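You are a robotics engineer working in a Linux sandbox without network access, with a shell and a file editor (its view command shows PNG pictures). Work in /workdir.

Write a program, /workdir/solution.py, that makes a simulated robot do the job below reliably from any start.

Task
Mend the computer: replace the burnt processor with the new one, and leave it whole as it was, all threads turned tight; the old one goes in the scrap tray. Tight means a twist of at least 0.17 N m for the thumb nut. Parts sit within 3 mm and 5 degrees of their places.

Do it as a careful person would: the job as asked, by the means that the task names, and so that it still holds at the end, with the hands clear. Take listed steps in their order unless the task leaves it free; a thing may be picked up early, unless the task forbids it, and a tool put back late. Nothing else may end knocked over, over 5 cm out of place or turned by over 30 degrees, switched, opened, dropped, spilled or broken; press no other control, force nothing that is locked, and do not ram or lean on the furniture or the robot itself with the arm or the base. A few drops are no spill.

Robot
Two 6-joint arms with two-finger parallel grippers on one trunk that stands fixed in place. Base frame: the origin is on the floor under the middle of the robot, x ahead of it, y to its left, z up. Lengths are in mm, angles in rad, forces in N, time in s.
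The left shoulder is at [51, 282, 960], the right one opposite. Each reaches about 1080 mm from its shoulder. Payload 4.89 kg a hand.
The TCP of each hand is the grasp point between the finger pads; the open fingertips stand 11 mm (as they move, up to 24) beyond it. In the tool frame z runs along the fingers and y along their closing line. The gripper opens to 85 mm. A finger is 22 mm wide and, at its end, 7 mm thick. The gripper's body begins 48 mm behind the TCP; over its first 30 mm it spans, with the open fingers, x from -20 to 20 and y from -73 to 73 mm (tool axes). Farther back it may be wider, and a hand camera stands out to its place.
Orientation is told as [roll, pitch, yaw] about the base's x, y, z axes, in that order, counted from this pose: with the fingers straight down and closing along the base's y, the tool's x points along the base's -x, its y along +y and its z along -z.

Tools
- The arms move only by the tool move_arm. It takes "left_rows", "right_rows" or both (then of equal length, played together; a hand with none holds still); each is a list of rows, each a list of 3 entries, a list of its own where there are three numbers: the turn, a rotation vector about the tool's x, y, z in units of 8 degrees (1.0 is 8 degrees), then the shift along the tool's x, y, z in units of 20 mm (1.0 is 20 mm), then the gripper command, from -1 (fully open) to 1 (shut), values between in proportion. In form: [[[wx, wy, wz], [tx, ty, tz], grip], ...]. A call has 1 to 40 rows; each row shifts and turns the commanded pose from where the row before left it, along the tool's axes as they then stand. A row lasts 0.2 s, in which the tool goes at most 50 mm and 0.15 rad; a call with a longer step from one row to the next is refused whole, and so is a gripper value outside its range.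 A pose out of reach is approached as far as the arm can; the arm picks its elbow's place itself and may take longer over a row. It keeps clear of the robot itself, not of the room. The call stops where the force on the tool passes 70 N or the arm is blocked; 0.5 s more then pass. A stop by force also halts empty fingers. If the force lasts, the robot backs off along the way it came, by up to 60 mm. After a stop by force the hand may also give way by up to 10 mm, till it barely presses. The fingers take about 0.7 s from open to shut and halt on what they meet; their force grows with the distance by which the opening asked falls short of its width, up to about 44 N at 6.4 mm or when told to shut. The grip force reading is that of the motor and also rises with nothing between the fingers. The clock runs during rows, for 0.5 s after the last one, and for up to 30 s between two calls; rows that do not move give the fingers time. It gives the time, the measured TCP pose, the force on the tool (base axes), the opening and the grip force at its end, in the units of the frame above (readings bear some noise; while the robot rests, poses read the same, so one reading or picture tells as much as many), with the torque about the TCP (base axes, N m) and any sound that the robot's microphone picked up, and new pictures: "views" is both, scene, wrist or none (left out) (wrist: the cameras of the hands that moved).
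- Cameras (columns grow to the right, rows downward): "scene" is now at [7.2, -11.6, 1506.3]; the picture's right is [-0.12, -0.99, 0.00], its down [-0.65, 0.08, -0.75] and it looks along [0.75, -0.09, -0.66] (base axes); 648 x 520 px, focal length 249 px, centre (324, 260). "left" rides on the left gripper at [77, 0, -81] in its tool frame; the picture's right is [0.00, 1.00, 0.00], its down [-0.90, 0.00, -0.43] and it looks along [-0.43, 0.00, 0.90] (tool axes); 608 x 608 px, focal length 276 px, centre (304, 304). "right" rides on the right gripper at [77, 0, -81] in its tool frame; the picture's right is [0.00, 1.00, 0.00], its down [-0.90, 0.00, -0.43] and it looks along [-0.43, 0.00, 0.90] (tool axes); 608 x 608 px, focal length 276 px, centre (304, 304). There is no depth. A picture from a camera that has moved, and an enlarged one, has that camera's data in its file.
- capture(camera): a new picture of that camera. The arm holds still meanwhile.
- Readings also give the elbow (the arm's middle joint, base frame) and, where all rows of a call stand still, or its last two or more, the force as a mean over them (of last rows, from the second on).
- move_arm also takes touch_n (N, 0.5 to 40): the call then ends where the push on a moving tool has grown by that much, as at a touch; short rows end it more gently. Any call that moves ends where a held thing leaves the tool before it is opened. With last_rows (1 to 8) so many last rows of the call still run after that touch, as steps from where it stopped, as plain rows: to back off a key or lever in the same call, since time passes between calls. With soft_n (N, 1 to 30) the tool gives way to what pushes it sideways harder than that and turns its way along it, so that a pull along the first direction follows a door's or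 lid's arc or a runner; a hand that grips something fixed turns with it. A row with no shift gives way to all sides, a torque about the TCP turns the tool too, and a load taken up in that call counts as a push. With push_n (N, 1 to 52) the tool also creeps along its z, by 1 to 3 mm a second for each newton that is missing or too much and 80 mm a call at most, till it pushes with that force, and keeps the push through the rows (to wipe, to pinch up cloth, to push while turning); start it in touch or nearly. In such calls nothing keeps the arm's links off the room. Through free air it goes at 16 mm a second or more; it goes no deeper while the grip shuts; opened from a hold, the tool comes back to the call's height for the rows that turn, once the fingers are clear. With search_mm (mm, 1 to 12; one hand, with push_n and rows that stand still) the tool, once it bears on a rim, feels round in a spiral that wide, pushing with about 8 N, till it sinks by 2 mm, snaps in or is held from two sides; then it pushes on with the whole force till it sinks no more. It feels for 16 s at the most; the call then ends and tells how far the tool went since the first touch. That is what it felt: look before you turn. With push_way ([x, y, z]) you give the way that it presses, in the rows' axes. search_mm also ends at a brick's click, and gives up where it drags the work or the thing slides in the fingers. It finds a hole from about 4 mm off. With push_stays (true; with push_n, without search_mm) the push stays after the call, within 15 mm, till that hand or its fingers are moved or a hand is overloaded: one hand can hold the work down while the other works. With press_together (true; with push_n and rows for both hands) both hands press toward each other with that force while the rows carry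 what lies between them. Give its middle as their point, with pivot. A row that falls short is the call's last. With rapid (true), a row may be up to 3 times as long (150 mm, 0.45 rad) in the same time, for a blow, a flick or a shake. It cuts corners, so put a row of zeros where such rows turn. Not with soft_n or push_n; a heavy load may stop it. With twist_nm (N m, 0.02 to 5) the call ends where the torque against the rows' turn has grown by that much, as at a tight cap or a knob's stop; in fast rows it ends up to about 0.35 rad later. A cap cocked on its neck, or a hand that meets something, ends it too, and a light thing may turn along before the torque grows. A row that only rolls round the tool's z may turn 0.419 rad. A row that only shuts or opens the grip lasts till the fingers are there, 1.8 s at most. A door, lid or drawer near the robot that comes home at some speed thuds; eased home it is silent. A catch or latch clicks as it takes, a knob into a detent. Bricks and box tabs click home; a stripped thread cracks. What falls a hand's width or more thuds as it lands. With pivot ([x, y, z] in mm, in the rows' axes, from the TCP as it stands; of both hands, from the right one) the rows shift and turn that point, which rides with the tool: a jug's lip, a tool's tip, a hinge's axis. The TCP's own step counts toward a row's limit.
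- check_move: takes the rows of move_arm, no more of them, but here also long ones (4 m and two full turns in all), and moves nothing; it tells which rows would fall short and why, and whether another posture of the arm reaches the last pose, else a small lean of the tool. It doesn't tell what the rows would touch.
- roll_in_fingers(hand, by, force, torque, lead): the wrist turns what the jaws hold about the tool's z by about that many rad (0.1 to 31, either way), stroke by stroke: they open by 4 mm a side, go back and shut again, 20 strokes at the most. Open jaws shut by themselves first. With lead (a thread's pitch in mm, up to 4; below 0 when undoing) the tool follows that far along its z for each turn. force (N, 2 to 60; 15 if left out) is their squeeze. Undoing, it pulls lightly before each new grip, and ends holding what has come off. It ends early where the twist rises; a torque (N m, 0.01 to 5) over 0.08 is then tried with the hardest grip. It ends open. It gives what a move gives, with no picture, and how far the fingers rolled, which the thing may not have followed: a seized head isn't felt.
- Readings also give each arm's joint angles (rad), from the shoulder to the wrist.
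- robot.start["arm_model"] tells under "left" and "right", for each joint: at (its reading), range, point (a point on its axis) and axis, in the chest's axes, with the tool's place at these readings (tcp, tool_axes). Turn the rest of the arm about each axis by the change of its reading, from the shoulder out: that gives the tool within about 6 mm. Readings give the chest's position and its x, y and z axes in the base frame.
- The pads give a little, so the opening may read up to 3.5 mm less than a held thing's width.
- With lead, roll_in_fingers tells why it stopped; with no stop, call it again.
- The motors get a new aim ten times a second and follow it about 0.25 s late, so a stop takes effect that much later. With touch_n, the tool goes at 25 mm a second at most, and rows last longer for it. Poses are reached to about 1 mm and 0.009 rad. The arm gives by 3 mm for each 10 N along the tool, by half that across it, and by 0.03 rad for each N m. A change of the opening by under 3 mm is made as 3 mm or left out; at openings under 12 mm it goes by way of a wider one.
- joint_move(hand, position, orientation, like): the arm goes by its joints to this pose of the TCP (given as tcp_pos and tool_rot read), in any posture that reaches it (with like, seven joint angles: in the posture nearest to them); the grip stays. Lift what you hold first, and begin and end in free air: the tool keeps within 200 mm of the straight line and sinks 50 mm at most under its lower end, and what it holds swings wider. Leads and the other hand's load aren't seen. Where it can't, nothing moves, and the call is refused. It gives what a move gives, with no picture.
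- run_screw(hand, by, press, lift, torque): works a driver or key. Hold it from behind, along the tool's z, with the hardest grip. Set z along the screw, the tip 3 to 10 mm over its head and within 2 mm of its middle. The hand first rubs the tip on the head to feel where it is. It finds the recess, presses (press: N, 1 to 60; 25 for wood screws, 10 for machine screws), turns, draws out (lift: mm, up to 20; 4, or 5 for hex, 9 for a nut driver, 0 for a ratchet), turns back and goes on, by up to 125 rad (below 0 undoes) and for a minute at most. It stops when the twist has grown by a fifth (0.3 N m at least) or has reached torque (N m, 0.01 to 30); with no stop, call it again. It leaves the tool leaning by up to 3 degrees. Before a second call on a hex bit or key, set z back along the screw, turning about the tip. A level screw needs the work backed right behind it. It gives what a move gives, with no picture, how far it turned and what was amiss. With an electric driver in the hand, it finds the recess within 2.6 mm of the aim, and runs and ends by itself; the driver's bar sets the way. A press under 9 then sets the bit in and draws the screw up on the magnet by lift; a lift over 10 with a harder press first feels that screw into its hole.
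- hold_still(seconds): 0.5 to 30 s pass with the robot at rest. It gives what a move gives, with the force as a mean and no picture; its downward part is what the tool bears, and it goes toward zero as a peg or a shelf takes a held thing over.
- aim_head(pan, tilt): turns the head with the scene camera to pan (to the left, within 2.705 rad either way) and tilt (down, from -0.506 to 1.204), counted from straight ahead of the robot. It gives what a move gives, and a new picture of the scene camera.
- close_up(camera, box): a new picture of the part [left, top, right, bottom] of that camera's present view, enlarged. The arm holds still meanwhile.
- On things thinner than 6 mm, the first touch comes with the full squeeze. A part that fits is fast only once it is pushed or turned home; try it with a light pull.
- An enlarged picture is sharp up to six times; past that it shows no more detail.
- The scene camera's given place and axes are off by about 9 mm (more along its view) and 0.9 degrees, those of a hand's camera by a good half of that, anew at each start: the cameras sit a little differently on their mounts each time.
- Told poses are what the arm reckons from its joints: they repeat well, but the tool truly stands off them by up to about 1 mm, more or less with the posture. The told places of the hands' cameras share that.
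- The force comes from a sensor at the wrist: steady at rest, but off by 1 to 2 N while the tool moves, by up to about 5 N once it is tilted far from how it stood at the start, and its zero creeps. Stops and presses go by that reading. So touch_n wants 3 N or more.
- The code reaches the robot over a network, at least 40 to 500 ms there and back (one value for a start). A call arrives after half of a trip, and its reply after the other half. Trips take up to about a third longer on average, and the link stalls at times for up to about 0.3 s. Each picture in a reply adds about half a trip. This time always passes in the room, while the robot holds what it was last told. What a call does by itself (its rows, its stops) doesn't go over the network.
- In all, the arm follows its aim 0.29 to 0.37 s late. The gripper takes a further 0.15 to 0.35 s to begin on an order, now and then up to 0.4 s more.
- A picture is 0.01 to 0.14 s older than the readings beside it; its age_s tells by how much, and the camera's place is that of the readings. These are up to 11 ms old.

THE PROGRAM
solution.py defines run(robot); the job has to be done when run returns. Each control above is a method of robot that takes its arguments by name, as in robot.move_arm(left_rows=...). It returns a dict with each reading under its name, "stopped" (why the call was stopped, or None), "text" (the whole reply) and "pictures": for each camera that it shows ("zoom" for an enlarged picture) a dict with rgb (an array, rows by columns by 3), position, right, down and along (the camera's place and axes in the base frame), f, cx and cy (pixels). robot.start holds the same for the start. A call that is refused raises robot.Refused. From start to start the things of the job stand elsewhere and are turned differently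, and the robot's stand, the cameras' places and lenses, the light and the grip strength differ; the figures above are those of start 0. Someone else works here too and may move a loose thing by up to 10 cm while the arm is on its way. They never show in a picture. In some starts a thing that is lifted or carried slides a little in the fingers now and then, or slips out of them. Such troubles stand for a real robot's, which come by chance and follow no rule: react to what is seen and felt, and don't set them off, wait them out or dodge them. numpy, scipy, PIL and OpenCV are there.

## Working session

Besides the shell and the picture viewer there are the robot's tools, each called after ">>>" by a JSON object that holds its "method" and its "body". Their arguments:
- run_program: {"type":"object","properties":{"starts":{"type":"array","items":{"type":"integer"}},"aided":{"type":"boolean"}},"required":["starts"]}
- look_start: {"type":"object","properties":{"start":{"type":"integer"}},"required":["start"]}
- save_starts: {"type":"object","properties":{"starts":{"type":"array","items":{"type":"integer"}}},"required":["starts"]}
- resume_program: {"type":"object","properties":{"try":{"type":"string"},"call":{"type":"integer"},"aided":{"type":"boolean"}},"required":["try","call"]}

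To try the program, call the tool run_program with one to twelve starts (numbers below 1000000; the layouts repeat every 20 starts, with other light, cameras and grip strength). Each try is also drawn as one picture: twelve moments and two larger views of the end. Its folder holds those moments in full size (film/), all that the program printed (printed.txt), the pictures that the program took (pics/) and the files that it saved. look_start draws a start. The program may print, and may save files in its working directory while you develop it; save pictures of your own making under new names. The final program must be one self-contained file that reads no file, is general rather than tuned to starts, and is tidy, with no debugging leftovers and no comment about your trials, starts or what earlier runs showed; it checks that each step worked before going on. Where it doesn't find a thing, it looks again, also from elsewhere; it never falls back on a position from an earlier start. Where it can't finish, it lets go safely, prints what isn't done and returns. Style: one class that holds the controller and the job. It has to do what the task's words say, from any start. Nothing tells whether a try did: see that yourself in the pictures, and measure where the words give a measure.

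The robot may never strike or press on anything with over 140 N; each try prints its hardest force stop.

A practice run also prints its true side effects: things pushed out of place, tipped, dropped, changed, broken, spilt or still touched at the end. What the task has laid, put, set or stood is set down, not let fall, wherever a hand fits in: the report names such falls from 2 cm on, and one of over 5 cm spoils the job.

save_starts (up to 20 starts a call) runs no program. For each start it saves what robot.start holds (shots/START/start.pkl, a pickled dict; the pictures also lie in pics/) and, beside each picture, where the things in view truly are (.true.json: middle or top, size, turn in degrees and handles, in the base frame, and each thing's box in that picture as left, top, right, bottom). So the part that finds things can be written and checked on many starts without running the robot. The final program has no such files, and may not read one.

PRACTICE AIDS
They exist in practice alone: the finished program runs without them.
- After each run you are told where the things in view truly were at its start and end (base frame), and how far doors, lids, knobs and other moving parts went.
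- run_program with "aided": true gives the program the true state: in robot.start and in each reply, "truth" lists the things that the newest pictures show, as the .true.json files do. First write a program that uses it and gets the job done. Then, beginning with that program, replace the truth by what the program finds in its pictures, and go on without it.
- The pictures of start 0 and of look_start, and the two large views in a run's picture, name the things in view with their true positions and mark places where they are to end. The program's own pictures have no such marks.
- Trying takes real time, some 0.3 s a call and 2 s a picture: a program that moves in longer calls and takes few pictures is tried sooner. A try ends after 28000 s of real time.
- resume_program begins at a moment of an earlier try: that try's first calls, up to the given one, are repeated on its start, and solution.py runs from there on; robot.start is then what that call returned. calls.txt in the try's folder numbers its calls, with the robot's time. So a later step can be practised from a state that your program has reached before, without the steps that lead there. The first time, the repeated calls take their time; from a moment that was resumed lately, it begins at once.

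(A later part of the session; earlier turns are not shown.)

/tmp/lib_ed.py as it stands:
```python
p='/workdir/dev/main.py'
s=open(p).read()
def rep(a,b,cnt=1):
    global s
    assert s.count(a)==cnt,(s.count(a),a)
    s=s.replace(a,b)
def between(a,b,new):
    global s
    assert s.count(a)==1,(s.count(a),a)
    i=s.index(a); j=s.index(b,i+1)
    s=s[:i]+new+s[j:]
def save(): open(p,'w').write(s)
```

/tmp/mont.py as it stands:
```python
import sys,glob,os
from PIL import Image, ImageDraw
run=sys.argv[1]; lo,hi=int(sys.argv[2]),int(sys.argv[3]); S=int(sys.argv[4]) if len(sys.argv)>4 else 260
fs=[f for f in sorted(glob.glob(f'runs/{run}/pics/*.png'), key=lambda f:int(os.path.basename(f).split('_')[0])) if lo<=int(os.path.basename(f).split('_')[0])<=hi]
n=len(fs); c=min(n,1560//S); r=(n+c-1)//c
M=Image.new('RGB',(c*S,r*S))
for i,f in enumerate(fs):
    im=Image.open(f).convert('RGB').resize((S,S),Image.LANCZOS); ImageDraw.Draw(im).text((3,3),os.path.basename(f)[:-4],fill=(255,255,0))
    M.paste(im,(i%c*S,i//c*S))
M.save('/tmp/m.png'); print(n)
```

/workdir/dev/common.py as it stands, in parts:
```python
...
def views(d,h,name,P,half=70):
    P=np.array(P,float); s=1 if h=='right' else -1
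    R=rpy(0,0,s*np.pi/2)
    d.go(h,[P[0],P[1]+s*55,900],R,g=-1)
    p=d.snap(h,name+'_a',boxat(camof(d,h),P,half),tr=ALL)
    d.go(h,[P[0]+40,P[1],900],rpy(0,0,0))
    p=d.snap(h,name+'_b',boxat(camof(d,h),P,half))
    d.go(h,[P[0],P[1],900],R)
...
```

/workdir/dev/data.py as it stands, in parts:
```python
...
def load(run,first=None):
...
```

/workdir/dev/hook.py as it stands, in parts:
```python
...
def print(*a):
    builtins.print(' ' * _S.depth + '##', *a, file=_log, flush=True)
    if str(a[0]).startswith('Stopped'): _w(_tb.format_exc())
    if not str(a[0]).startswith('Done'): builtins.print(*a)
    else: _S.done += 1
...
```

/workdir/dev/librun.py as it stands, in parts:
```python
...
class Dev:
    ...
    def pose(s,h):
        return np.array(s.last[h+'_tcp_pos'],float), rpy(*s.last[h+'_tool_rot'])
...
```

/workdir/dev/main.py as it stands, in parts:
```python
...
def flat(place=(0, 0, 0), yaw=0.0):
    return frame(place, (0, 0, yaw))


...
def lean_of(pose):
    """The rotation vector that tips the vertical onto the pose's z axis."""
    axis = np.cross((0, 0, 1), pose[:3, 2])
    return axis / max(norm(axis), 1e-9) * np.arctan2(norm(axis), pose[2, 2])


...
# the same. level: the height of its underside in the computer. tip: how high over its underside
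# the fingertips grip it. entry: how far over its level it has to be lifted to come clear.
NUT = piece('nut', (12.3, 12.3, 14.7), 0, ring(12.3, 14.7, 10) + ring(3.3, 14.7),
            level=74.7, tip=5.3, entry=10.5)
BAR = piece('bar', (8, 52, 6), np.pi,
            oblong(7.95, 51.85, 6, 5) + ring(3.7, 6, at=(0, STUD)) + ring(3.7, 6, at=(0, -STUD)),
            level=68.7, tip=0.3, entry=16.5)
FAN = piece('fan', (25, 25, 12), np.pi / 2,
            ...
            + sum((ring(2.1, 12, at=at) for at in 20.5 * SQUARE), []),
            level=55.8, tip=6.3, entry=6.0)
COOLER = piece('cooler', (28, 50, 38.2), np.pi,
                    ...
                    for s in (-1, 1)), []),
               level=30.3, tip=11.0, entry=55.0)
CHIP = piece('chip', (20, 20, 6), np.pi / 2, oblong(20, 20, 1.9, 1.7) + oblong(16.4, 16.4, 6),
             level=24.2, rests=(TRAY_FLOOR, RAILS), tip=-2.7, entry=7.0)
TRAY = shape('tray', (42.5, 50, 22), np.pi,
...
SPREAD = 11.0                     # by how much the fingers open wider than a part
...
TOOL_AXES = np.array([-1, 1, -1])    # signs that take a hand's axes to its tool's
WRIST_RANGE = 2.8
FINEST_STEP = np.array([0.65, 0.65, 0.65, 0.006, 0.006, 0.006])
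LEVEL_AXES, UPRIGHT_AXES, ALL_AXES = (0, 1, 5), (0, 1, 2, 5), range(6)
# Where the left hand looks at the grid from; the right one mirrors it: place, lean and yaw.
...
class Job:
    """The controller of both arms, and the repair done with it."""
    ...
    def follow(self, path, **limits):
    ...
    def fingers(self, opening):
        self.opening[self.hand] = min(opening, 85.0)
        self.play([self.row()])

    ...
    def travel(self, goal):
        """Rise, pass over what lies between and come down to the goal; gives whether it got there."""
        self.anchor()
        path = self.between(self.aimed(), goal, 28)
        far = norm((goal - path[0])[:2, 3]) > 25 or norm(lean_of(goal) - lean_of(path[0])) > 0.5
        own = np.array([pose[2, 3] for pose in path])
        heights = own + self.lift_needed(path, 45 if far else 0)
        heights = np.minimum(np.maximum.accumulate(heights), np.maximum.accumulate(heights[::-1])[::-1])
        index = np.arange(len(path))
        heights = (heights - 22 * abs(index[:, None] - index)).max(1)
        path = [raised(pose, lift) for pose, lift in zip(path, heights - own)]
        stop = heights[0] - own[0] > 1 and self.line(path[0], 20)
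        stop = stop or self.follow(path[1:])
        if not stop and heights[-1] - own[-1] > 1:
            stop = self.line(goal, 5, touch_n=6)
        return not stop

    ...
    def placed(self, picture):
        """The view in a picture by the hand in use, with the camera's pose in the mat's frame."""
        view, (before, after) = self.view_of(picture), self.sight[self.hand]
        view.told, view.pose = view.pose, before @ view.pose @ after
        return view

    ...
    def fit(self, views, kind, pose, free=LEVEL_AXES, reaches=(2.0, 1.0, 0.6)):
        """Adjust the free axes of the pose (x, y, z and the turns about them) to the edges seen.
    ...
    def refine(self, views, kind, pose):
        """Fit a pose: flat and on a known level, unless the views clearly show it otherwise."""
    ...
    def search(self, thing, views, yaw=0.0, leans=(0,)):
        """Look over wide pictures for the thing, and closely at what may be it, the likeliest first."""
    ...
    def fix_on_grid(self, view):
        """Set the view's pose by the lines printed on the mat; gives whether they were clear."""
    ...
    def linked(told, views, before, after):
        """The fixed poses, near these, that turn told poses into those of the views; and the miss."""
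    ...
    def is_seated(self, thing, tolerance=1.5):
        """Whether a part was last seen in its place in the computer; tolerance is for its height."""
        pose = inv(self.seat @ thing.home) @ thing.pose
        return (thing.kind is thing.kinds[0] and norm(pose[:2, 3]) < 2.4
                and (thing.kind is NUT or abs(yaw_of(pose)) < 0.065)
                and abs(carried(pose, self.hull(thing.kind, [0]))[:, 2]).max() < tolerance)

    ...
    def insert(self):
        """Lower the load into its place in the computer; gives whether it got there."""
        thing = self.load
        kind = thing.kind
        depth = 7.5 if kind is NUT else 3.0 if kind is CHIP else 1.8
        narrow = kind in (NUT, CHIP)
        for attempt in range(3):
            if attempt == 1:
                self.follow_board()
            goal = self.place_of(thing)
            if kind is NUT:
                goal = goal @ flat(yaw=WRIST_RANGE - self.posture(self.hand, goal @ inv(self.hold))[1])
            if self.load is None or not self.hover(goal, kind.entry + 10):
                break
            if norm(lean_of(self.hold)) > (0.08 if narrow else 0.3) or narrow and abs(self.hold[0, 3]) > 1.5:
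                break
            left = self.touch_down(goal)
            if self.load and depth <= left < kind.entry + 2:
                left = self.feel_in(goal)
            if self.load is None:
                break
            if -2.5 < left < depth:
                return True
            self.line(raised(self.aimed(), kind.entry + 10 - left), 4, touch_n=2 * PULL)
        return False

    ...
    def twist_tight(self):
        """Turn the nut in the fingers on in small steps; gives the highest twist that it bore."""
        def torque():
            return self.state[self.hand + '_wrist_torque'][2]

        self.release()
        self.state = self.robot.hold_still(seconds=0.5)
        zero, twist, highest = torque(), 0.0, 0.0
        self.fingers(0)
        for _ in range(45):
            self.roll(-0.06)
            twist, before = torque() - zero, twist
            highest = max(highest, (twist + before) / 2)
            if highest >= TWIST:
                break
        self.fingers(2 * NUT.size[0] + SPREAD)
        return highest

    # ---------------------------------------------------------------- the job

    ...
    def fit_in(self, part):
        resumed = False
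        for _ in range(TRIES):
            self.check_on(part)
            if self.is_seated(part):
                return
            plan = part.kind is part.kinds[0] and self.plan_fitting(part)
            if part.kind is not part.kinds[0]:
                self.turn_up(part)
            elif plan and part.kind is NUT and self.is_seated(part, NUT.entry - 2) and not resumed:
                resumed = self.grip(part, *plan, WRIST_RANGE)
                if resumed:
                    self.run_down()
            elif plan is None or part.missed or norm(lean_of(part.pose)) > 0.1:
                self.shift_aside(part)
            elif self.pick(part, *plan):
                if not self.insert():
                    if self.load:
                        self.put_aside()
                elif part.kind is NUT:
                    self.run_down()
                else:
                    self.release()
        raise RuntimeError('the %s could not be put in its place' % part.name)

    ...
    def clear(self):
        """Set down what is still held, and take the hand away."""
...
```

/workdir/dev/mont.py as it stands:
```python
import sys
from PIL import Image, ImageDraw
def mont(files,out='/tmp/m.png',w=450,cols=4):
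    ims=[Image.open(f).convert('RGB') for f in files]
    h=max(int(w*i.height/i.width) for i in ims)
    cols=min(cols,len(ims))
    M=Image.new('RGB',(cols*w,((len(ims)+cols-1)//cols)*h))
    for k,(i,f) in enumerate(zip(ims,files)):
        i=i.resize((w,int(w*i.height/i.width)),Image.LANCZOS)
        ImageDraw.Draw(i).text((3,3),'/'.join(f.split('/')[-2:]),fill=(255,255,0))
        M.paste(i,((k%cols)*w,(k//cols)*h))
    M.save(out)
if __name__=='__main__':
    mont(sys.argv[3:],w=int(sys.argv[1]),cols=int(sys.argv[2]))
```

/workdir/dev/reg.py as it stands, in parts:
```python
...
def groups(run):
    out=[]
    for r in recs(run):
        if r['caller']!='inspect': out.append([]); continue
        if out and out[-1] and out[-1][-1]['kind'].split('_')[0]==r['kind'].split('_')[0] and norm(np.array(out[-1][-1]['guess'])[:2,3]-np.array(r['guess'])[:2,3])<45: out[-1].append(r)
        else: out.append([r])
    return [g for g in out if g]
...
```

View /tmp/m.png

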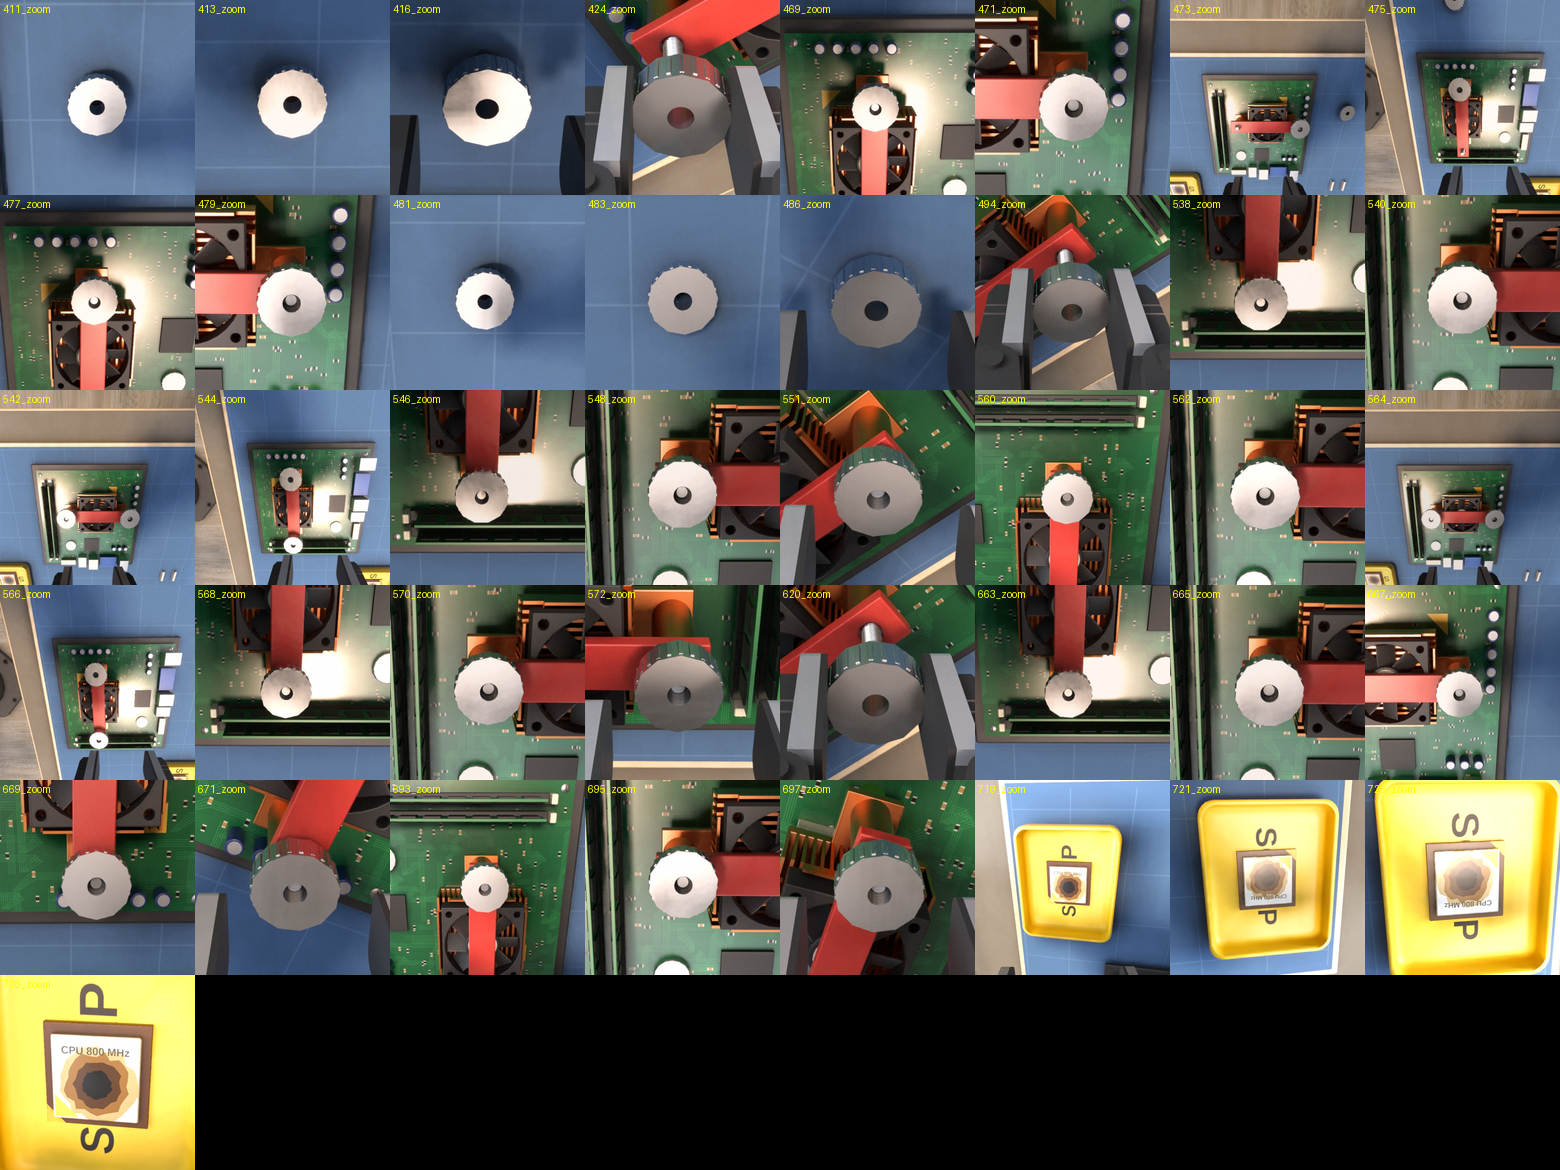

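```bash
cd /workdir && export OMP_NUM_THREADS=1 && cat > dev/pure.py <<'E'
"""Offline Job with the calibration rebuilt from the pictures of a try of the pure build."""
import sys, json, glob, os; sys.path.insert(0,'/workdir/dev')
import numpy as np, main as M
from numpy.linalg import inv, norm
from PIL import Image
from types import SimpleNamespace as NS
def pic(f):
    p=json.load(open(f[:-4]+'.json')); p['rgb']=np.array(Image.open(f).convert('RGB')); return p
def job(run, org):
    st=dict(pictures={h:pic(f'runs/{run}/pics/000_{h}.png') for h in M.SIDES})
    for h in M.SIDES: st[h+'_tool_rot']=[0,0,0]; st[h+'_tcp_pos']=[0,0,0]
    j=M.Job(NS(start=st)); rough=M.flat(-np.array(org,float)); j.miss={}
    for h in M.SIDES:
        j.hand=h; j.sight[h]=rough,np.eye(4); views=[]
        for f in sorted(glob.glob(f'runs/{run}/pics/0[0-6]?_{h}.png'))[2:]:
            v=j.placed(pic(f))
            if j.fix_on_grid(v):
                views.append(v); j.sight[h],j.miss[h]=j.linked([v.told for v in views],views,rough,np.eye(4))
        j.miss[h]=(len(views),round(j.miss[h],2))
    j.zoom=lambda n,h: (setattr(j,'hand',h), j.placed(pic(f'runs/{run}/pics/{n:03d}_zoom.png')))[1]
    return j
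def show(s): return '<%.1f %.1f %.1f lean %.2f sup %.2f>'%(*s.pose[:3,3],norm(M.lean_of(s.pose)),s.support)
E
cat > /tmp/n205.py <<'E'
import sys; sys.path.insert(0,'/workdir/dev')
from pure import *
j=job('033_start205',(815.4,80,749)); print(j.miss)
for pair,y in (((469,471),42),((477,479),42),((667,669),42),((538,540),-42),((546,548),-42),((560,562),-42),((568,570),-42),((663,665),-42),((693,695),-42)):
    for h in ('left',):
        vs=[j.zoom(n,h) for n in pair]; g=M.flat((-60.4,y,74.7))
        fl=j.fit(vs,M.NUT,g,M.UPRIGHT_AXES)[0]
        print(pair,h,'floating',np.round(fl[:3,3],1),'refine',show(j.refine(vs,M.NUT,g)),'single',[np.round(j.fit([v],M.NUT,g)[0][:2,3],1).tolist() for v in vs],[np.round(v.pose[:3,3]).tolist() for v in vs])
E
python3 /tmp/n205.py
```

```text
{'left': (11, np.float64(0.21)), 'right': (10, np.float64(0.18))}
(469, 471) left floating [-60.   41.8  77. ] refine <-60.0 41.8 77.0 lean 0.00 sup 0.95> single [[-60.1, 41.2], [-59.3, 42.0]] [[-69.0, 94.0, 278.0], [-112.0, 33.0, 277.0]]
(477, 479) left floating [-60.   41.7  75.2] refine <-59.9 41.7 74.7 lean 0.00 sup 0.95> single [[-60.2, 41.7], [-59.8, 41.6]] [[-69.0, 95.0, 280.0], [-112.0, 32.0, 277.0]]
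(667, 669) left floating [-59.8  41.3  75.5] refine <-59.7 41.5 74.7 lean 0.00 sup 0.83> single [[-59.6, 41.3], [-59.8, 41.6]] [[-112.0, 34.0, 277.0], [-52.0, -10.0, 277.0]]
(538, 540) left floating [-59.9 -42.4  76.2] refine <-59.9 -42.4 76.2 lean 0.00 sup 0.92> single [[-59.7, -43.0], [-59.7, -42.2]] [[-68.0, 10.0, 277.0], [-111.0, -51.0, 276.0]]
(546, 548) left floating [-60.  -42.6  76.6] refine <-60.0 -42.6 76.6 lean 0.00 sup 0.90> single [[-59.8, -43.3], [-59.7, -42.3]] [[-69.0, 9.0, 279.0], [-112.0, -52.0, 278.0]]
(560, 562) left floating [-59.5 -42.6  76.4] refine <-59.5 -42.6 76.4 lean 0.00 sup 0.96> single [[-59.6, -42.1], [-58.9, -42.5]] [[-52.0, -95.0, 277.0], [-111.0, -51.0, 277.0]]
(568, 570) left floating [-60.1 -42.6  76.3] refine <-60.1 -42.6 76.3 lean 0.00 sup 0.90> single [[-59.9, -43.1], [-59.7, -42.4]] [[-68.0, 9.0, 278.0], [-113.0, -52.0, 277.0]]
(663, 665) left floating [-59.6 -43.1  75.9] refine <-59.3 -43.1 74.7 lean 0.00 sup 0.91> single [[-59.7, -43.3], [-59.2, -43.1]] [[-68.0, 10.0, 277.0], [-112.0, -52.0, 278.0]]
(693, 695) left floating [-59.5 -42.8  74.9] refine <-59.5 -42.8 74.7 lean 0.00 sup 0.96> single [[-59.6, -42.9], [-59.4, -42.6]] [[-52.0, -96.0, 277.0], [-112.0, -51.0, 278.0]]
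```

```bash
cd /workdir && grep -m3 "< inspect True" runs/032_start40/log.txt; cat > /tmp/fl.py <<'E'
import glob,re,collections
import numpy as np
LV={'nut':74.7,'bar':68.7,'fan':55.8,'cooler':30.3,'chip':24.2}
N=collections.Counter(); O=collections.defaultdict(list)
for f in sorted(glob.glob('runs/0[23]*/log.txt')):
    run=f.split('/')[1]
    if run<'024': continue
    for l in open(f):
        m=re.search(r'< inspect True (\w+)\[(\S+) (\S+) (\S+) y(\S+) l(\S+),(\S+)\](.*)',l)
        if not m or m.group(1) not in LV: continue
        k=m.group(1); x,y,z,yaw,lx,ly=map(float,m.groups()[1:7])
        if abs(x+60)<4 and (abs(abs(y)-42)<4 if k=='nut' else abs(y)<4) and abs(z-LV[k])<5:
            N[k]+=1
            if abs(z-LV[k])>0.05 or abs(lx)+abs(ly)>0.1: O[k].append((run[:3]+'/'+run[9:],round(z-LV[k],1),round(np.hypot(lx,ly)),m.group(8).strip()[4:]))
for k in LV:
    print(k,N[k],len(O[k]))
    for o in O[k]:
        if abs(o[1])>=1.3 or o[2]: print('   ',*o)
E
python3 /tmp/fl.py
```

```text
  < inspect True board[-59.5 -0.1 0.0 y0.0 l0.0,0.0]TRUE[-35.4 -10.0 0..85 y0 t0]
  < inspect True chip[90.5 170.4 8.7 y0.1 l0.0,0.0]TRUE[89.6 170.0 8..14 y0 t0]
  < inspect True tray[100.4 -190.0 -0.3 y0.0 l0.0,0.0]TRUE[99.6 -190.0 0..22 y0 t0]
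nut 371 0
bar 131 0
fan 130 0
cooler 131 4
chip 128 7
    026/37 1.3 0 [-60.4 0.0 24..30 y0 t0]
```

```bash
cd /workdir && for n in 469 471 477 479 667 669 538 540 546 548 560 562 568 570 663 665 693 695; do python3 -c "
import json;p=json.load(open('runs/033_start205/pics/${n}_zoom.json'));print($n,p['age_s'],p['f'],end=' | ')"; done; echo; python3 - <<'E'
import glob,json,numpy as np,os
for r in sorted(glob.glob('/workdir/runs/03[34]_*')):
    c=[l.split() for l in open(r+'/calls.txt')]
    dt=[float(b[1])-float(a[1]) for a,b in zip(c,c[1:]) if b[3]=='close_up']
    ages=[json.load(open(f))['age_s'] for f in glob.glob(r+'/pics/*_zoom.json')]
    f=[json.load(open(f'{r}/pics/000_{h}.json'))['f'] for h in ('left','right')]
    print(os.path.basename(r),len(c),'close_up dt %.2f'%np.mean(dt),'age %.3f..%.3f'%(min(ages),max(ages)),f, 'zooms',len(ages))
E
```

```text
469 0.105 1117.8 | 471 0.118 1660.1 | 477 0.11 1125.3 | 479 0.123 1660.1 | 667 0.096 1117.8 | 669 0.109 1660.1 | 538 0.098 1289.8 | 540 0.111 1660.1 | 546 0.103 1289.8 | 548 0.1 1660.1 | 560 0.097 1232.9 | 562 0.11 1660.1 | 568 0.126 1232.9 | 570 0.128 1660.1 | 663 0.109 1140.6 | 665 0.109 1660.1 | 693 0.118 1140.6 | 695 0.128 1660.1 | 
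033_start200 617 close_up dt 0.30 age 0.022..0.057 [275.8, 275.8] zooms 106
033_start201 530 close_up dt 0.11 age 0.018..0.052 [275.8, 275.8] zooms 89
033_start202 534 close_up dt 0.16 age 0.017..0.053 [275.8, 275.8] zooms 86
033_start203 554 close_up dt 0.28 age 0.022..0.055 [275.8, 275.8] zooms 88
033_start204 580 close_up dt 0.12 age 0.062..0.095 [275.8, 275.8] zooms 97
033_start205 671 close_up dt 0.07 age 0.095..0.128 [275.8, 275.8] zooms 105
033_start206 535 close_up dt 0.17 age 0.098..0.132 [275.8, 275.8] zooms 87
033_start207 614 close_up dt 0.14 age 0.018..0.051 [275.8, 275.8] zooms 104
033_start208 539 close_up dt 0.08 age 0.018..0.056 [275.8, 275.8] zooms 86
033_start209 544 close_up dt 0.07 age 0.021..0.054 [275.8, 275.8] zooms 87
033_start210 554 close_up dt 0.11 age 0.024..0.057 [275.8, 275.8] zooms 90
033_start211 554 close_up dt 0.39 age 0.020..0.056 [275.8, 275.8] zooms 90
034_start212 530 close_up dt 0.11 age 0.024..0.053 [275.8, 275.8] zooms 87
034_start213 528 close_up dt 0.22 age 0.106..0.140 [275.8, 275.8] zooms 86
034_start214 537 close_up dt 0.11 age 0.015..0.051 [275.8, 275.8] zooms 86
034_start215 549 close_up dt 0.18 age 0.017..0.049 [275.8, 275.8] zooms 90
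034_start216 588 close_up dt 0.20 age 0.088..0.123 [275.8, 275.8] zooms 100
034_start217 536 close_up dt 0.25 age 0.109..0.142 [275.8, 275.8] zooms 86
034_start218 577 close_up dt 0.28 age 0.016..0.048 [275.8, 275.8] zooms 98
034_start219 529 close_up dt 0.22 age 0.013..0.048 [275.8, 275.8] zooms 86
034_start326 537 close_up dt 0.26 age 0.014..0.048 [275.8, 275.8] zooms 86
034_start329 528 close_up dt 0.08 age 0.017..0.053 [275.8, 275.8] zooms 86
034_start332 529 close_up dt 0.06 age 0.016..0.049 [275.8, 275.8] zooms 86
034_start335 544 close_up dt 0.27 age 0.070..0.105 [275.8, 275.8] zooms 90
```

```bash
cd /workdir && cat > /tmp/e.py <<'E'
exec(open('/tmp/lib_ed.py').read())
rep("""        stop = stop or self.follow(path[1:])
""", """        stop = stop or self.follow(path[1:] + path[-1:] * SETTLING)
""")
rep("""WRIST_RANGE = 2.8
""", """WRIST_RANGE = 2.8
SETTLING = 2                         # still rows after a move, so that pictures show the arm at rest
""")
rep("""        depth = 7.5 if kind is NUT else 3.0 if kind is CHIP else 1.8
        narrow""", """        narrow""")
rep("if self.load and depth <= left < kind.entry + 2:", "if self.load and kind.slack <= left < kind.entry + 2:")
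rep("if -2.5 < left < depth:", "if -2.5 < left < kind.slack:")
rep("""entry: how far over its level it has to be lifted to come clear.
""", """entry: how far over its level it has to be lifted to come clear.
# slack: how far over its level it may seem to bear and yet be within its guides.
""")
rep("tip=5.3, entry=10.5)", "tip=5.3, entry=10.5, slack=7.5)")
rep("tip=0.3, entry=16.5)", "tip=0.3, entry=16.5, slack=6.0)")
rep("tip=6.3, entry=6.0)", "tip=6.3, entry=6.0, slack=3.5)")
rep("tip=11.0, entry=55.0)", "tip=11.0, entry=55.0, slack=6.0)")
rep("tip=-2.7, entry=7.0)", "tip=-2.7, entry=7.0, slack=3.0)")
rep("""            if self.is_seated(part):
                return
""", """            if self.is_seated(part, 2.5 if part.kind is NUT else 1.5):
                return
""")
rep("""        self.fingers(2 * NUT.size[0] + SPREAD)
        return highest
""", """        self.fingers(2 * NUT.size[0] + SPREAD)
        print('The nut bore a twist of %.2f N m.' % highest)
        return highest
""")
save()
E
python3 /tmp/e.py && diff dev/main_033.py dev/main.py; awk 'length>110' dev/main.py; cp dev/main.py solution.py; python3 -c "import solution"
```

```text
169a170
> # slack: how far over its level it may seem to bear and yet be within its guides.
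171c172
<             level=74.7, tip=5.3, entry=10.5)
---
>             level=74.7, tip=5.3, entry=10.5, slack=7.5)
174c175
<             level=68.7, tip=0.3, entry=16.5)
---
>             level=68.7, tip=0.3, entry=16.5, slack=6.0)
178c179
<             level=55.8, tip=6.3, entry=6.0)
---
>             level=55.8, tip=6.3, entry=6.0, slack=3.5)
183c184
<                level=30.3, tip=11.0, entry=55.0)
---
>                level=30.3, tip=11.0, entry=55.0, slack=6.0)
185c186
<              level=24.2, rests=(TRAY_FLOOR, RAILS), tip=-2.7, entry=7.0)
---
>              level=24.2, rests=(TRAY_FLOOR, RAILS), tip=-2.7, entry=7.0, slack=3.0)
237a239
> SETTLING = 2                         # still rows after a move, so that pictures show the arm at rest
474c476
<         stop = stop or self.follow(path[1:])
---
>         stop = stop or self.follow(path[1:] + path[-1:] * SETTLING)
1286d1287
<         depth = 7.5 if kind is NUT else 3.0 if kind is CHIP else 1.8
1299c1300
<             if self.load and depth <= left < kind.entry + 2:
---
>             if self.load and kind.slack <= left < kind.entry + 2:
1303c1304
<             if -2.5 < left < depth:
---
>             if -2.5 < left < kind.slack:
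1371a1373
>         print('The nut bore a twist of %.2f N m.' % highest)
1528c1530
<             if self.is_seated(part):
---
>             if self.is_seated(part, 2.5 if part.kind is NUT else 1.5):
```

>>> {"method": "run_program", "body": {"starts": [205,218,400,401,402,403,404,406,407,408,409,410], "aided": false}}

```text
start 205: the program ran to its end; ended at 1026 s after 534 calls; force stops 0; side effects: none; picture: runs/038_start205/film.png
truly, at the start (base frame, mm): new processor middle [905.0, 250.0, 760.0], turned -90.0 degrees; copper cooler middle [755.0, 80.0, 798.0], turned -90.0 degrees; cooler fan middle [755.0, 80.0, 811.0], turned -90.0 degrees; clamp bar middle [755.0, 80.0, 821.0], turned -90.0 degrees; thumb nut middle [755.0, 122.0, 831.0], turned -90.0 degrees; thumb nut middle [755.0, 38.0, 831.0], turned -90.0 degrees; retro scrap top [915.0, -110.0, 753.0], turned -90.0 degrees; computer mainboard middle [780.0, 70.0, 791.0], turned -90.0 degrees; computer work board middle [815.0, 80.0, 748.0], turned -90.0 degrees
truly, at the end (base frame, mm): new processor middle [755.0, 80.0, 776.0], turned -90.0 degrees; copper cooler middle [755.0, 81.0, 798.0], turned -90.0 degrees; cooler fan middle [756.0, 81.0, 811.0], turned -90.0 degrees; clamp bar middle [755.0, 80.0, 821.0], turned -90.0 degrees; thumb nut middle [755.0, 122.0, 831.0], turned -129.0 degrees; thumb nut middle [755.0, 38.0, 831.0], turned 46.0 degrees; burnt processor middle [914.0, -110.0, 756.0], turned 180.0 degrees; retro scrap top [915.0, -110.0, 753.0], turned -90.0 degrees
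Done: find the computer, the new processor and the tray
Done: take off the second nut
Done: take off the first nut
Done: take off the clamp bar
Done: take off the fan
Done: take off the cooler
Done: scrap the burnt processor
Done: read the mark of the socket
Done: fit the new processor
Done: put back the cooler
Done: put back the fan
Done: put back the clamp bar
Done: put back the first nut
Done: put back the second nut
The nut bore a twist of 0.30 N m.
Done: tighten the first nut
The nut bore a twist of 0.31 N m.
Done: tighten the second nut
Done: see that the burnt processor is still in the tray

start 218: the program ran to its end; ended at 1225 s after 546 calls; force stops 0; side effects: none; picture: runs/038_start218/film.png
truly, at the start (base frame, mm): new processor middle [905.0, 150.0, 760.0], turned -90.0 degrees; copper cooler middle [755.0, -20.0, 798.0], turned -90.0 degrees; cooler fan middle [755.0, -20.0, 811.0], turned -90.0 degrees; clamp bar middle [755.0, -20.0, 821.0], turned -90.0 degrees; thumb nut middle [755.0, 22.0, 831.0], turned -90.0 degrees; thumb nut middle [755.0, -62.0, 831.0], turned -90.0 degrees; retro scrap top [915.0, -210.0, 753.0], turned -90.0 degrees; scrap tray middle [915.0, -210.0, 760.0], turned -90.0 degrees; computer mainboard middle [780.0, -30.0, 791.0], turned -90.0 degrees
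truly, at the end (base frame, mm): new processor middle [755.0, -20.0, 776.0], turned -90.0 degrees; copper cooler middle [755.0, -20.0, 798.0], turned -90.0 degrees; cooler fan middle [754.0, -21.0, 811.0], turned -90.0 degrees; clamp bar middle [755.0, -20.0, 821.0], turned -90.0 degrees; thumb nut middle [755.0, 22.0, 831.0], turned -132.0 degrees; thumb nut middle [755.0, -62.0, 831.0], turned 53.0 degrees; burnt processor middle [914.0, -210.0, 756.0], turned -180.0 degrees; retro scrap top [915.0, -210.0, 753.0], turned -90.0 degrees
Done: find the computer, the new processor and the tray
Done: take off the second nut
Done: take off the first nut
Done: take off the clamp bar
Done: take off the fan
Done: take off the cooler
Done: scrap the burnt processor
Done: read the mark of the socket
Done: fit the new processor
Done: put back the cooler
Done: put back the fan
Done: put back the clamp bar
Done: put back the first nut
Done: put back the second nut
The nut bore a twist of 0.31 N m.
Done: tighten the first nut
The nut bore a twist of 0.30 N m.
Done: tighten the second nut
Done: see that the burnt processor is still in the tray

start 400: the program ran to its end; ended at 1079 s after 551 calls; force stops 0; side effects: none; picture: runs/038_start400/film.png
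truly, at the start (base frame, mm): new processor middle [905.0, 50.0, 760.0], turned -90.0 degrees; copper cooler middle [755.0, -120.0, 798.0], turned -90.0 degrees; cooler fan middle [755.0, -120.0, 811.0], turned -90.0 degrees; clamp bar middle [755.0, -120.0, 821.0], turned -90.0 degrees; thumb nut middle [755.0, -78.0, 831.0], turned -90.0 degrees; thumb nut middle [755.0, -162.0, 831.0], turned -90.0 degrees; retro scrap top [915.0, -310.0, 753.0], turned -90.0 degrees
truly, at the end (base frame, mm): new processor middle [754.0, -120.0, 776.0], turned -90.0 degrees; copper cooler middle [755.0, -120.0, 798.0], turned -90.0 degrees; cooler fan middle [755.0, -121.0, 811.0], turned -90.0 degrees; clamp bar middle [754.0, -120.0, 821.0], turned -90.0 degrees; thumb nut middle [755.0, -78.0, 831.0], turned 52.0 degrees; thumb nut middle [755.0, -162.0, 831.0], turned -70.0 degrees; burnt processor middle [914.0, -310.0, 756.0], turned 180.0 degrees; retro scrap top [915.0, -310.0, 753.0], turned -90.0 degrees
Done: find the computer, the new processor and the tray
Done: take off the second nut
Done: take off the first nut
Done: take off the clamp bar
Done: take off the fan
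Done: take off the cooler
Done: scrap the burnt processor
Done: read the mark of the socket
Done: fit the new processor
Done: put back the cooler
Done: put back the fan
Done: put back the clamp bar
Done: put back the first nut
Done: put back the second nut
The nut bore a twist of 0.30 N m.
Done: tighten the first nut
The nut bore a twist of 0.28 N m.
Done: tighten the second nut
Done: see that the burnt processor is still in the tray

start 401: the program ran to its end; ended at 1252 s after 533 calls; force stops 0; side effects: none; picture: runs/038_start401/film.png
truly, at the start (base frame, mm): new processor middle [905.0, 150.0, 760.0], turned -90.0 degrees; copper cooler middle [755.0, -20.0, 798.0], turned -90.0 degrees; cooler fan middle [755.0, -20.0, 811.0], turned -90.0 degrees; clamp bar middle [755.0, -20.0, 821.0], turned -90.0 degrees; thumb nut middle [755.0, 22.0, 831.0], turned -90.0 degrees; thumb nut middle [755.0, -62.0, 831.0], turned -90.0 degrees; retro scrap top [915.0, -210.0, 753.0], turned -90.0 degrees; computer mainboard middle [780.0, -30.0, 791.0], turned -90.0 degrees; scrap tray middle [915.0, -210.0, 760.0], turned -90.0 degrees; computer work board middle [815.0, -20.0, 748.0], turned -90.0 degrees
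truly, at the end (base frame, mm): new processor middle [755.0, -19.0, 776.0], turned -90.0 degrees; copper cooler middle [755.0, -20.0, 798.0], turned -90.0 degrees; cooler fan middle [756.0, -20.0, 811.0], turned -89.0 degrees; clamp bar middle [756.0, -19.0, 821.0], turned -90.0 degrees; thumb nut middle [755.0, 22.0, 831.0], turned 48.0 degrees; thumb nut middle [755.0, -62.0, 831.0], turned -128.0 degrees; burnt processor middle [915.0, -210.0, 756.0], turned 179.0 degrees; retro scrap top [915.0, -210.0, 753.0], turned -90.0 degrees
Done: find the computer, the new processor and the tray
Done: take off the second nut
Done: take off the first nut
Done: take off the clamp bar
Done: take off the fan
Done: take off the cooler
Done: scrap the burnt processor
Done: read the mark of the socket
Done: fit the new processor
Done: put back the cooler
Done: put back the fan
Done: put back the clamp bar
Done: put back the first nut
Done: put back the second nut
The nut bore a twist of 0.32 N m.
Done: tighten the first nut
The nut bore a twist of 0.31 N m.
Done: tighten the second nut
Done: see that the burnt processor is still in the tray

start 402: the program ran to its end; ended at 2041 s after 765 calls; force stops 0; side effects: none; picture: runs/038_start402/film.png
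truly, at the start (base frame, mm): new processor middle [905.0, 150.0, 760.0], turned -90.0 degrees; copper cooler middle [755.0, -20.0, 798.0], turned -90.0 degrees; cooler fan middle [755.0, -20.0, 811.0], turned -90.0 degrees; clamp bar middle [755.0, -20.0, 821.0], turned -90.0 degrees; thumb nut middle [755.0, 22.0, 831.0], turned -90.0 degrees; thumb nut middle [755.0, -62.0, 831.0], turned -90.0 degrees; retro scrap top [915.0, -210.0, 753.0], turned -90.0 degrees; computer mainboard middle [780.0, -30.0, 791.0], turned -90.0 degrees; computer work board middle [815.0, -20.0, 748.0], turned -90.0 degrees; scrap tray middle [915.0, -210.0, 760.0], turned -90.0 degrees
truly, at the end (base frame, mm): copper cooler middle [755.0, -19.0, 798.0], turned -90.0 degrees; cooler fan middle [755.0, -19.0, 811.0], turned -90.0 degrees; clamp bar middle [756.0, -20.0, 821.0], turned -90.0 degrees; thumb nut middle [755.0, 22.0, 831.0], turned -126.0 degrees; thumb nut middle [755.0, -62.0, 831.0], turned -135.0 degrees; burnt processor middle [915.0, -210.0, 756.0], turned 180.0 degrees; retro scrap top [915.0, -210.0, 753.0], turned -90.0 degrees
Done: find the computer, the new processor and the tray
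Done: take off the second nut
Done: take off the first nut
Done: take off the clamp bar
Done: take off the fan
Done: take off the cooler
Done: scrap the burnt processor
Done: read the mark of the socket
Done: fit the new processor
The cooler has slipped out of the fingers.
Looking for the cooler.
Looking for the cooler.
The cooler has slipped out of the fingers.
Done: put back the cooler
The fan has slipped out of the fingers.
Done: put back the fan
Done: put back the clamp bar
Done: put back the first nut
Done: put back the second nut
The nut bore a twist of 0.28 N m.
Done: tighten the first nut
The nut bore a twist of 0.29 N m.
Done: tighten the second nut
Done: see that the burnt processor is still in the tray

start 403: the program ran to its end; ended at 1368 s after 639 calls; force stops 0; side effects: none; picture: runs/038_start403/film.png
truly, at the start (base frame, mm): new processor middle [905.0, 150.0, 760.0], turned -90.0 degrees; copper cooler middle [755.0, -20.0, 798.0], turned -90.0 degrees; cooler fan middle [755.0, -20.0, 811.0], turned -90.0 degrees; clamp bar middle [755.0, -20.0, 821.0], turned -90.0 degrees; thumb nut middle [755.0, 22.0, 831.0], turned -90.0 degrees; thumb nut middle [755.0, -62.0, 831.0], turned -90.0 degrees; retro scrap top [915.0, -210.0, 753.0], turned -90.0 degrees
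truly, at the end (base frame, mm): new processor middle [755.0, -21.0, 776.0], turned -90.0 degrees; copper cooler middle [755.0, -20.0, 798.0], turned -90.0 degrees; cooler fan middle [754.0, -20.0, 811.0], turned -1.0 degrees; clamp bar middle [755.0, -20.0, 821.0], turned -90.0 degrees; thumb nut middle [755.0, 22.0, 831.0], turned 31.0 degrees; thumb nut middle [755.0, -62.0, 831.0], turned -130.0 degrees; burnt processor middle [916.0, -209.0, 756.0], turned 179.0 degrees; retro scrap top [915.0, -210.0, 753.0], turned -90.0 degrees
Done: find the computer, the new processor and the tray
Done: take off the second nut
Done: take off the first nut
Done: take off the clamp bar
Done: take off the fan
Done: take off the cooler
Done: scrap the burnt processor
Done: read the mark of the socket
Done: fit the new processor
Done: put back the cooler
The fan has slipped out of the fingers.
Done: put back the fan
Done: put back the clamp bar
Done: put back the first nut
Done: put back the second nut
The nut bore a twist of 0.34 N m.
Done: tighten the first nut
The nut bore a twist of 0.29 N m.
Done: tighten the second nut
Done: see that the burnt processor is still in the tray

start 404: the program ran to its end; ended at 1272 s after 557 calls; force stops 0; side effects: none; picture: runs/038_start404/film.png
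truly, at the start (base frame, mm): new processor middle [955.0, 200.0, 760.0], turned -90.0 degrees; copper cooler middle [805.0, 30.0, 798.0], turned -90.0 degrees; cooler fan middle [805.0, 30.0, 811.0], turned -90.0 degrees; clamp bar middle [805.0, 30.0, 821.0], turned -90.0 degrees; thumb nut middle [805.0, 72.0, 831.0], turned -90.0 degrees; thumb nut middle [805.0, -12.0, 831.0], turned -90.0 degrees; retro scrap top [965.0, -160.0, 753.0], turned -90.0 degrees
truly, at the end (base frame, mm): new processor middle [806.0, 31.0, 776.0], turned -90.0 degrees; copper cooler middle [806.0, 30.0, 798.0], turned -90.0 degrees; cooler fan middle [806.0, 30.0, 811.0], turned -90.0 degrees; clamp bar middle [806.0, 30.0, 821.0], turned -90.0 degrees; thumb nut middle [806.0, 72.0, 831.0], turned -33.0 degrees; thumb nut middle [805.0, -12.0, 831.0], turned 57.0 degrees; burnt processor middle [965.0, -160.0, 756.0], turned -179.0 degrees; retro scrap top [965.0, -160.0, 753.0], turned -90.0 degrees
Done: find the computer, the new processor and the tray
Done: take off the second nut
Done: take off the first nut
Done: take off the clamp bar
Done: take off the fan
Done: take off the cooler
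Done: scrap the burnt processor
Done: read the mark of the socket
Done: fit the new processor
Done: put back the cooler
Done: put back the fan
Done: put back the clamp bar
Done: put back the first nut
Done: put back the second nut
The nut bore a twist of 0.30 N m.
Done: tighten the first nut
The nut bore a twist of 0.28 N m.
Done: tighten the second nut
Done: see that the burnt processor is still in the tray

start 406: the program ran to its end; ended at 1135 s after 531 calls; force stops 0; side effects: none; picture: runs/038_start406/film.png
truly, at the start (base frame, mm): new processor middle [905.0, 150.0, 760.0], turned -90.0 degrees; copper cooler middle [755.0, -20.0, 798.0], turned -90.0 degrees; cooler fan middle [755.0, -20.0, 811.0], turned -90.0 degrees; clamp bar middle [755.0, -20.0, 821.0], turned -90.0 degrees; thumb nut middle [755.0, 22.0, 831.0], turned -90.0 degrees; thumb nut middle [755.0, -62.0, 831.0], turned -90.0 degrees; retro scrap top [915.0, -210.0, 753.0], turned -90.0 degrees; computer mainboard middle [780.0, -30.0, 791.0], turned -90.0 degrees; scrap tray middle [915.0, -210.0, 760.0], turned -90.0 degrees; computer work board middle [815.0, -20.0, 748.0], turned -90.0 degrees
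truly, at the end (base frame, mm): new processor middle [755.0, -20.0, 776.0], turned -90.0 degrees; copper cooler middle [755.0, -20.0, 798.0], turned -90.0 degrees; cooler fan middle [755.0, -20.0, 811.0], turned -91.0 degrees; clamp bar middle [755.0, -20.0, 821.0], turned -89.0 degrees; thumb nut middle [755.0, 22.0, 831.0], turned 54.0 degrees; thumb nut middle [755.0, -62.0, 831.0], turned -128.0 degrees; burnt processor middle [915.0, -209.0, 756.0], turned -180.0 degrees; retro scrap top [915.0, -210.0, 753.0], turned -90.0 degrees
Done: find the computer, the new processor and the tray
Done: take off the second nut
Done: take off the first nut
Done: take off the clamp bar
Done: take off the fan
Done: take off the cooler
Done: scrap the burnt processor
Done: read the mark of the socket
Done: fit the new processor
Done: put back the cooler
Done: put back the fan
Done: put back the clamp bar
Done: put back the first nut
Done: put back the second nut
The nut bore a twist of 0.29 N m.
Done: tighten the first nut
The nut bore a twist of 0.32 N m.
Done: tighten the second nut
Done: see that the burnt processor is still in the tray

start 407: the program ran to its end; ended at 1161 s after 545 calls; force stops 0; side effects: none; picture: runs/038_start407/film.png
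truly, at the start (base frame, mm): new processor middle [905.0, 200.0, 760.0], turned -90.0 degrees; copper cooler middle [755.0, 30.0, 798.0], turned -90.0 degrees; cooler fan middle [755.0, 30.0, 811.0], turned -90.0 degrees; clamp bar middle [755.0, 30.0, 821.0], turned -90.0 degrees; thumb nut middle [755.0, 72.0, 831.0], turned -90.0 degrees; thumb nut middle [755.0, -12.0, 831.0], turned -90.0 degrees; retro scrap top [915.0, -160.0, 753.0], turned -90.0 degrees; computer mainboard middle [780.0, 20.0, 791.0], turned -90.0 degrees; scrap tray middle [915.0, -160.0, 760.0], turned -90.0 degrees; computer work board middle [815.0, 30.0, 748.0], turned -90.0 degrees
truly, at the end (base frame, mm): new processor middle [755.0, 30.0, 776.0], turned -90.0 degrees; copper cooler middle [755.0, 30.0, 798.0], turned -90.0 degrees; cooler fan middle [754.0, 31.0, 811.0], turned -90.0 degrees; clamp bar middle [755.0, 30.0, 821.0], turned -90.0 degrees; thumb nut middle [755.0, 72.0, 831.0], turned 53.0 degrees; thumb nut middle [755.0, -12.0, 831.0], turned -31.0 degrees; burnt processor middle [914.0, -161.0, 756.0], turned 0.0 degrees; retro scrap top [915.0, -160.0, 753.0], turned -90.0 degrees
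Done: find the computer, the new processor and the tray
Done: take off the second nut
Done: take off the first nut
Done: take off the clamp bar
Done: take off the fan
Done: take off the cooler
Done: scrap the burnt processor
Done: read the mark of the socket
Done: fit the new processor
Done: put back the cooler
Done: put back the fan
Done: put back the clamp bar
Done: put back the first nut
Done: put back the second nut
The nut bore a twist of 0.30 N m.
Done: tighten the first nut
The nut bore a twist of 0.27 N m.
Done: tighten the second nut
Done: see that the burnt processor is still in the tray

start 408: the program ran to its end; ended at 1287 s after 581 calls; force stops 0; side effects: none; picture: runs/038_start408/film.png
truly, at the start (base frame, mm): new processor middle [905.0, 150.0, 760.0], turned -90.0 degrees; copper cooler middle [755.0, -20.0, 798.0], turned -90.0 degrees; cooler fan middle [755.0, -20.0, 811.0], turned -90.0 degrees; clamp bar middle [755.0, -20.0, 821.0], turned -90.0 degrees; thumb nut middle [755.0, 22.0, 831.0], turned -90.0 degrees; thumb nut middle [755.0, -62.0, 831.0], turned -90.0 degrees; retro scrap top [915.0, -210.0, 753.0], turned -90.0 degrees; computer mainboard middle [780.0, -30.0, 791.0], turned -90.0 degrees; scrap tray middle [915.0, -210.0, 760.0], turned -90.0 degrees; computer work board middle [815.0, -20.0, 748.0], turned -90.0 degrees
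truly, at the end (base frame, mm): new processor middle [754.0, -20.0, 776.0], turned -90.0 degrees; copper cooler middle [755.0, -20.0, 798.0], turned -90.0 degrees; cooler fan middle [755.0, -21.0, 811.0], turned -90.0 degrees; clamp bar middle [755.0, -20.0, 821.0], turned -90.0 degrees; thumb nut middle [755.0, 22.0, 831.0], turned 91.0 degrees; thumb nut middle [755.0, -62.0, 831.0], turned -128.0 degrees; burnt processor middle [913.0, -210.0, 756.0], turned -180.0 degrees; retro scrap top [915.0, -210.0, 753.0], turned -90.0 degrees
Done: find the computer, the new processor and the tray
Done: take off the second nut
Done: take off the first nut
Done: take off the clamp bar
Done: take off the fan
Done: take off the cooler
Done: scrap the burnt processor
Done: read the mark of the socket
Done: fit the new processor
The cooler has slipped out of the fingers.
Looking for the cooler.
Done: put back the cooler
Done: put back the fan
Done: put back the clamp bar
Done: put back the first nut
Done: put back the second nut
The nut bore a twist of 0.29 N m.
Done: tighten the first nut
The nut bore a twist of 0.28 N m.
Done: tighten the second nut
Done: see that the burnt processor is still in the tray

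start 409: the program ran to its end; ended at 1071 s after 531 calls; force stops 0; side effects: none; picture: runs/038_start409/film.png
truly, at the start (base frame, mm): new processor middle [905.0, 100.0, 760.0], turned -90.0 degrees; copper cooler middle [755.0, -70.0, 798.0], turned -90.0 degrees; cooler fan middle [755.0, -70.0, 811.0], turned -90.0 degrees; clamp bar middle [755.0, -70.0, 821.0], turned -90.0 degrees; thumb nut middle [755.0, -28.0, 831.0], turned -90.0 degrees; thumb nut middle [755.0, -112.0, 831.0], turned -90.0 degrees; retro scrap top [915.0, -260.0, 753.0], turned -90.0 degrees; computer mainboard middle [780.0, -80.0, 791.0], turned -90.0 degrees; scrap tray middle [915.0, -260.0, 760.0], turned -90.0 degrees; computer work board middle [815.0, -70.0, 748.0], turned -90.0 degrees
truly, at the end (base frame, mm): new processor middle [754.0, -71.0, 776.0], turned -90.0 degrees; copper cooler middle [754.0, -70.0, 798.0], turned -90.0 degrees; cooler fan middle [754.0, -70.0, 811.0], turned -89.0 degrees; clamp bar middle [754.0, -70.0, 821.0], turned -90.0 degrees; thumb nut middle [754.0, -28.0, 831.0], turned -77.0 degrees; thumb nut middle [754.0, -112.0, 831.0], turned -1.0 degrees; burnt processor middle [915.0, -261.0, 756.0], turned -180.0 degrees; retro scrap top [915.0, -260.0, 753.0], turned -90.0 degrees
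Done: find the computer, the new processor and the tray
Done: take off the second nut
Done: take off the first nut
Done: take off the clamp bar
Done: take off the fan
Done: take off the cooler
Done: scrap the burnt processor
Done: read the mark of the socket
Done: fit the new processor
Done: put back the cooler
Done: put back the fan
Done: put back the clamp bar
Done: put back the first nut
Done: put back the second nut
The nut bore a twist of 0.27 N m.
Done: tighten the first nut
The nut bore a twist of 0.29 N m.
Done: tighten the second nut
Done: see that the burnt processor is still in the tray

start 410: the program ran to its end; ended at 1214 s after 550 calls; force stops 0; side effects: none; picture: runs/038_start410/film.png
truly, at the start (base frame, mm): new processor middle [955.0, 200.0, 760.0], turned -90.0 degrees; copper cooler middle [805.0, 30.0, 798.0], turned -90.0 degrees; cooler fan middle [805.0, 30.0, 811.0], turned -90.0 degrees; clamp bar middle [805.0, 30.0, 821.0], turned -90.0 degrees; thumb nut middle [805.0, 72.0, 831.0], turned -90.0 degrees; thumb nut middle [805.0, -12.0, 831.0], turned -90.0 degrees; retro scrap top [965.0, -160.0, 753.0], turned -90.0 degrees; computer mainboard middle [830.0, 20.0, 791.0], turned -90.0 degrees; computer work board middle [865.0, 30.0, 748.0], turned -90.0 degrees
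truly, at the end (base frame, mm): new processor middle [805.0, 30.0, 776.0], turned -90.0 degrees; copper cooler middle [805.0, 31.0, 798.0], turned -90.0 degrees; cooler fan middle [804.0, 31.0, 811.0], turned -90.0 degrees; clamp bar middle [805.0, 31.0, 821.0], turned -90.0 degrees; thumb nut middle [805.0, 72.0, 831.0], turned -126.0 degrees; thumb nut middle [805.0, -12.0, 831.0], turned 55.0 degrees; burnt processor middle [962.0, -160.0, 756.0], turned 179.0 degrees; retro scrap top [965.0, -160.0, 753.0], turned -90.0 degrees
Done: find the computer, the new processor and the tray
Done: take off the second nut
Done: take off the first nut
Done: take off the clamp bar
Done: take off the fan
Done: take off the cooler
Done: scrap the burnt processor
Done: read the mark of the socket
Done: fit the new processor
Done: put back the cooler
Done: put back the fan
Done: put back the clamp bar
Done: put back the first nut
Done: put back the second nut
The nut bore a twist of 0.28 N m.
Done: tighten the first nut
The nut bore a twist of 0.28 N m.
Done: tighten the second nut
Done: see that the burnt processor is still in the tray
```

```bash
cd /workdir && cp dev/main.py dev/main_038.py && ls runs/038_start402/pics/*.png | wc -l && python3 /tmp/mont.py 038_start402 335 700 156
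```

```text
191
102
```

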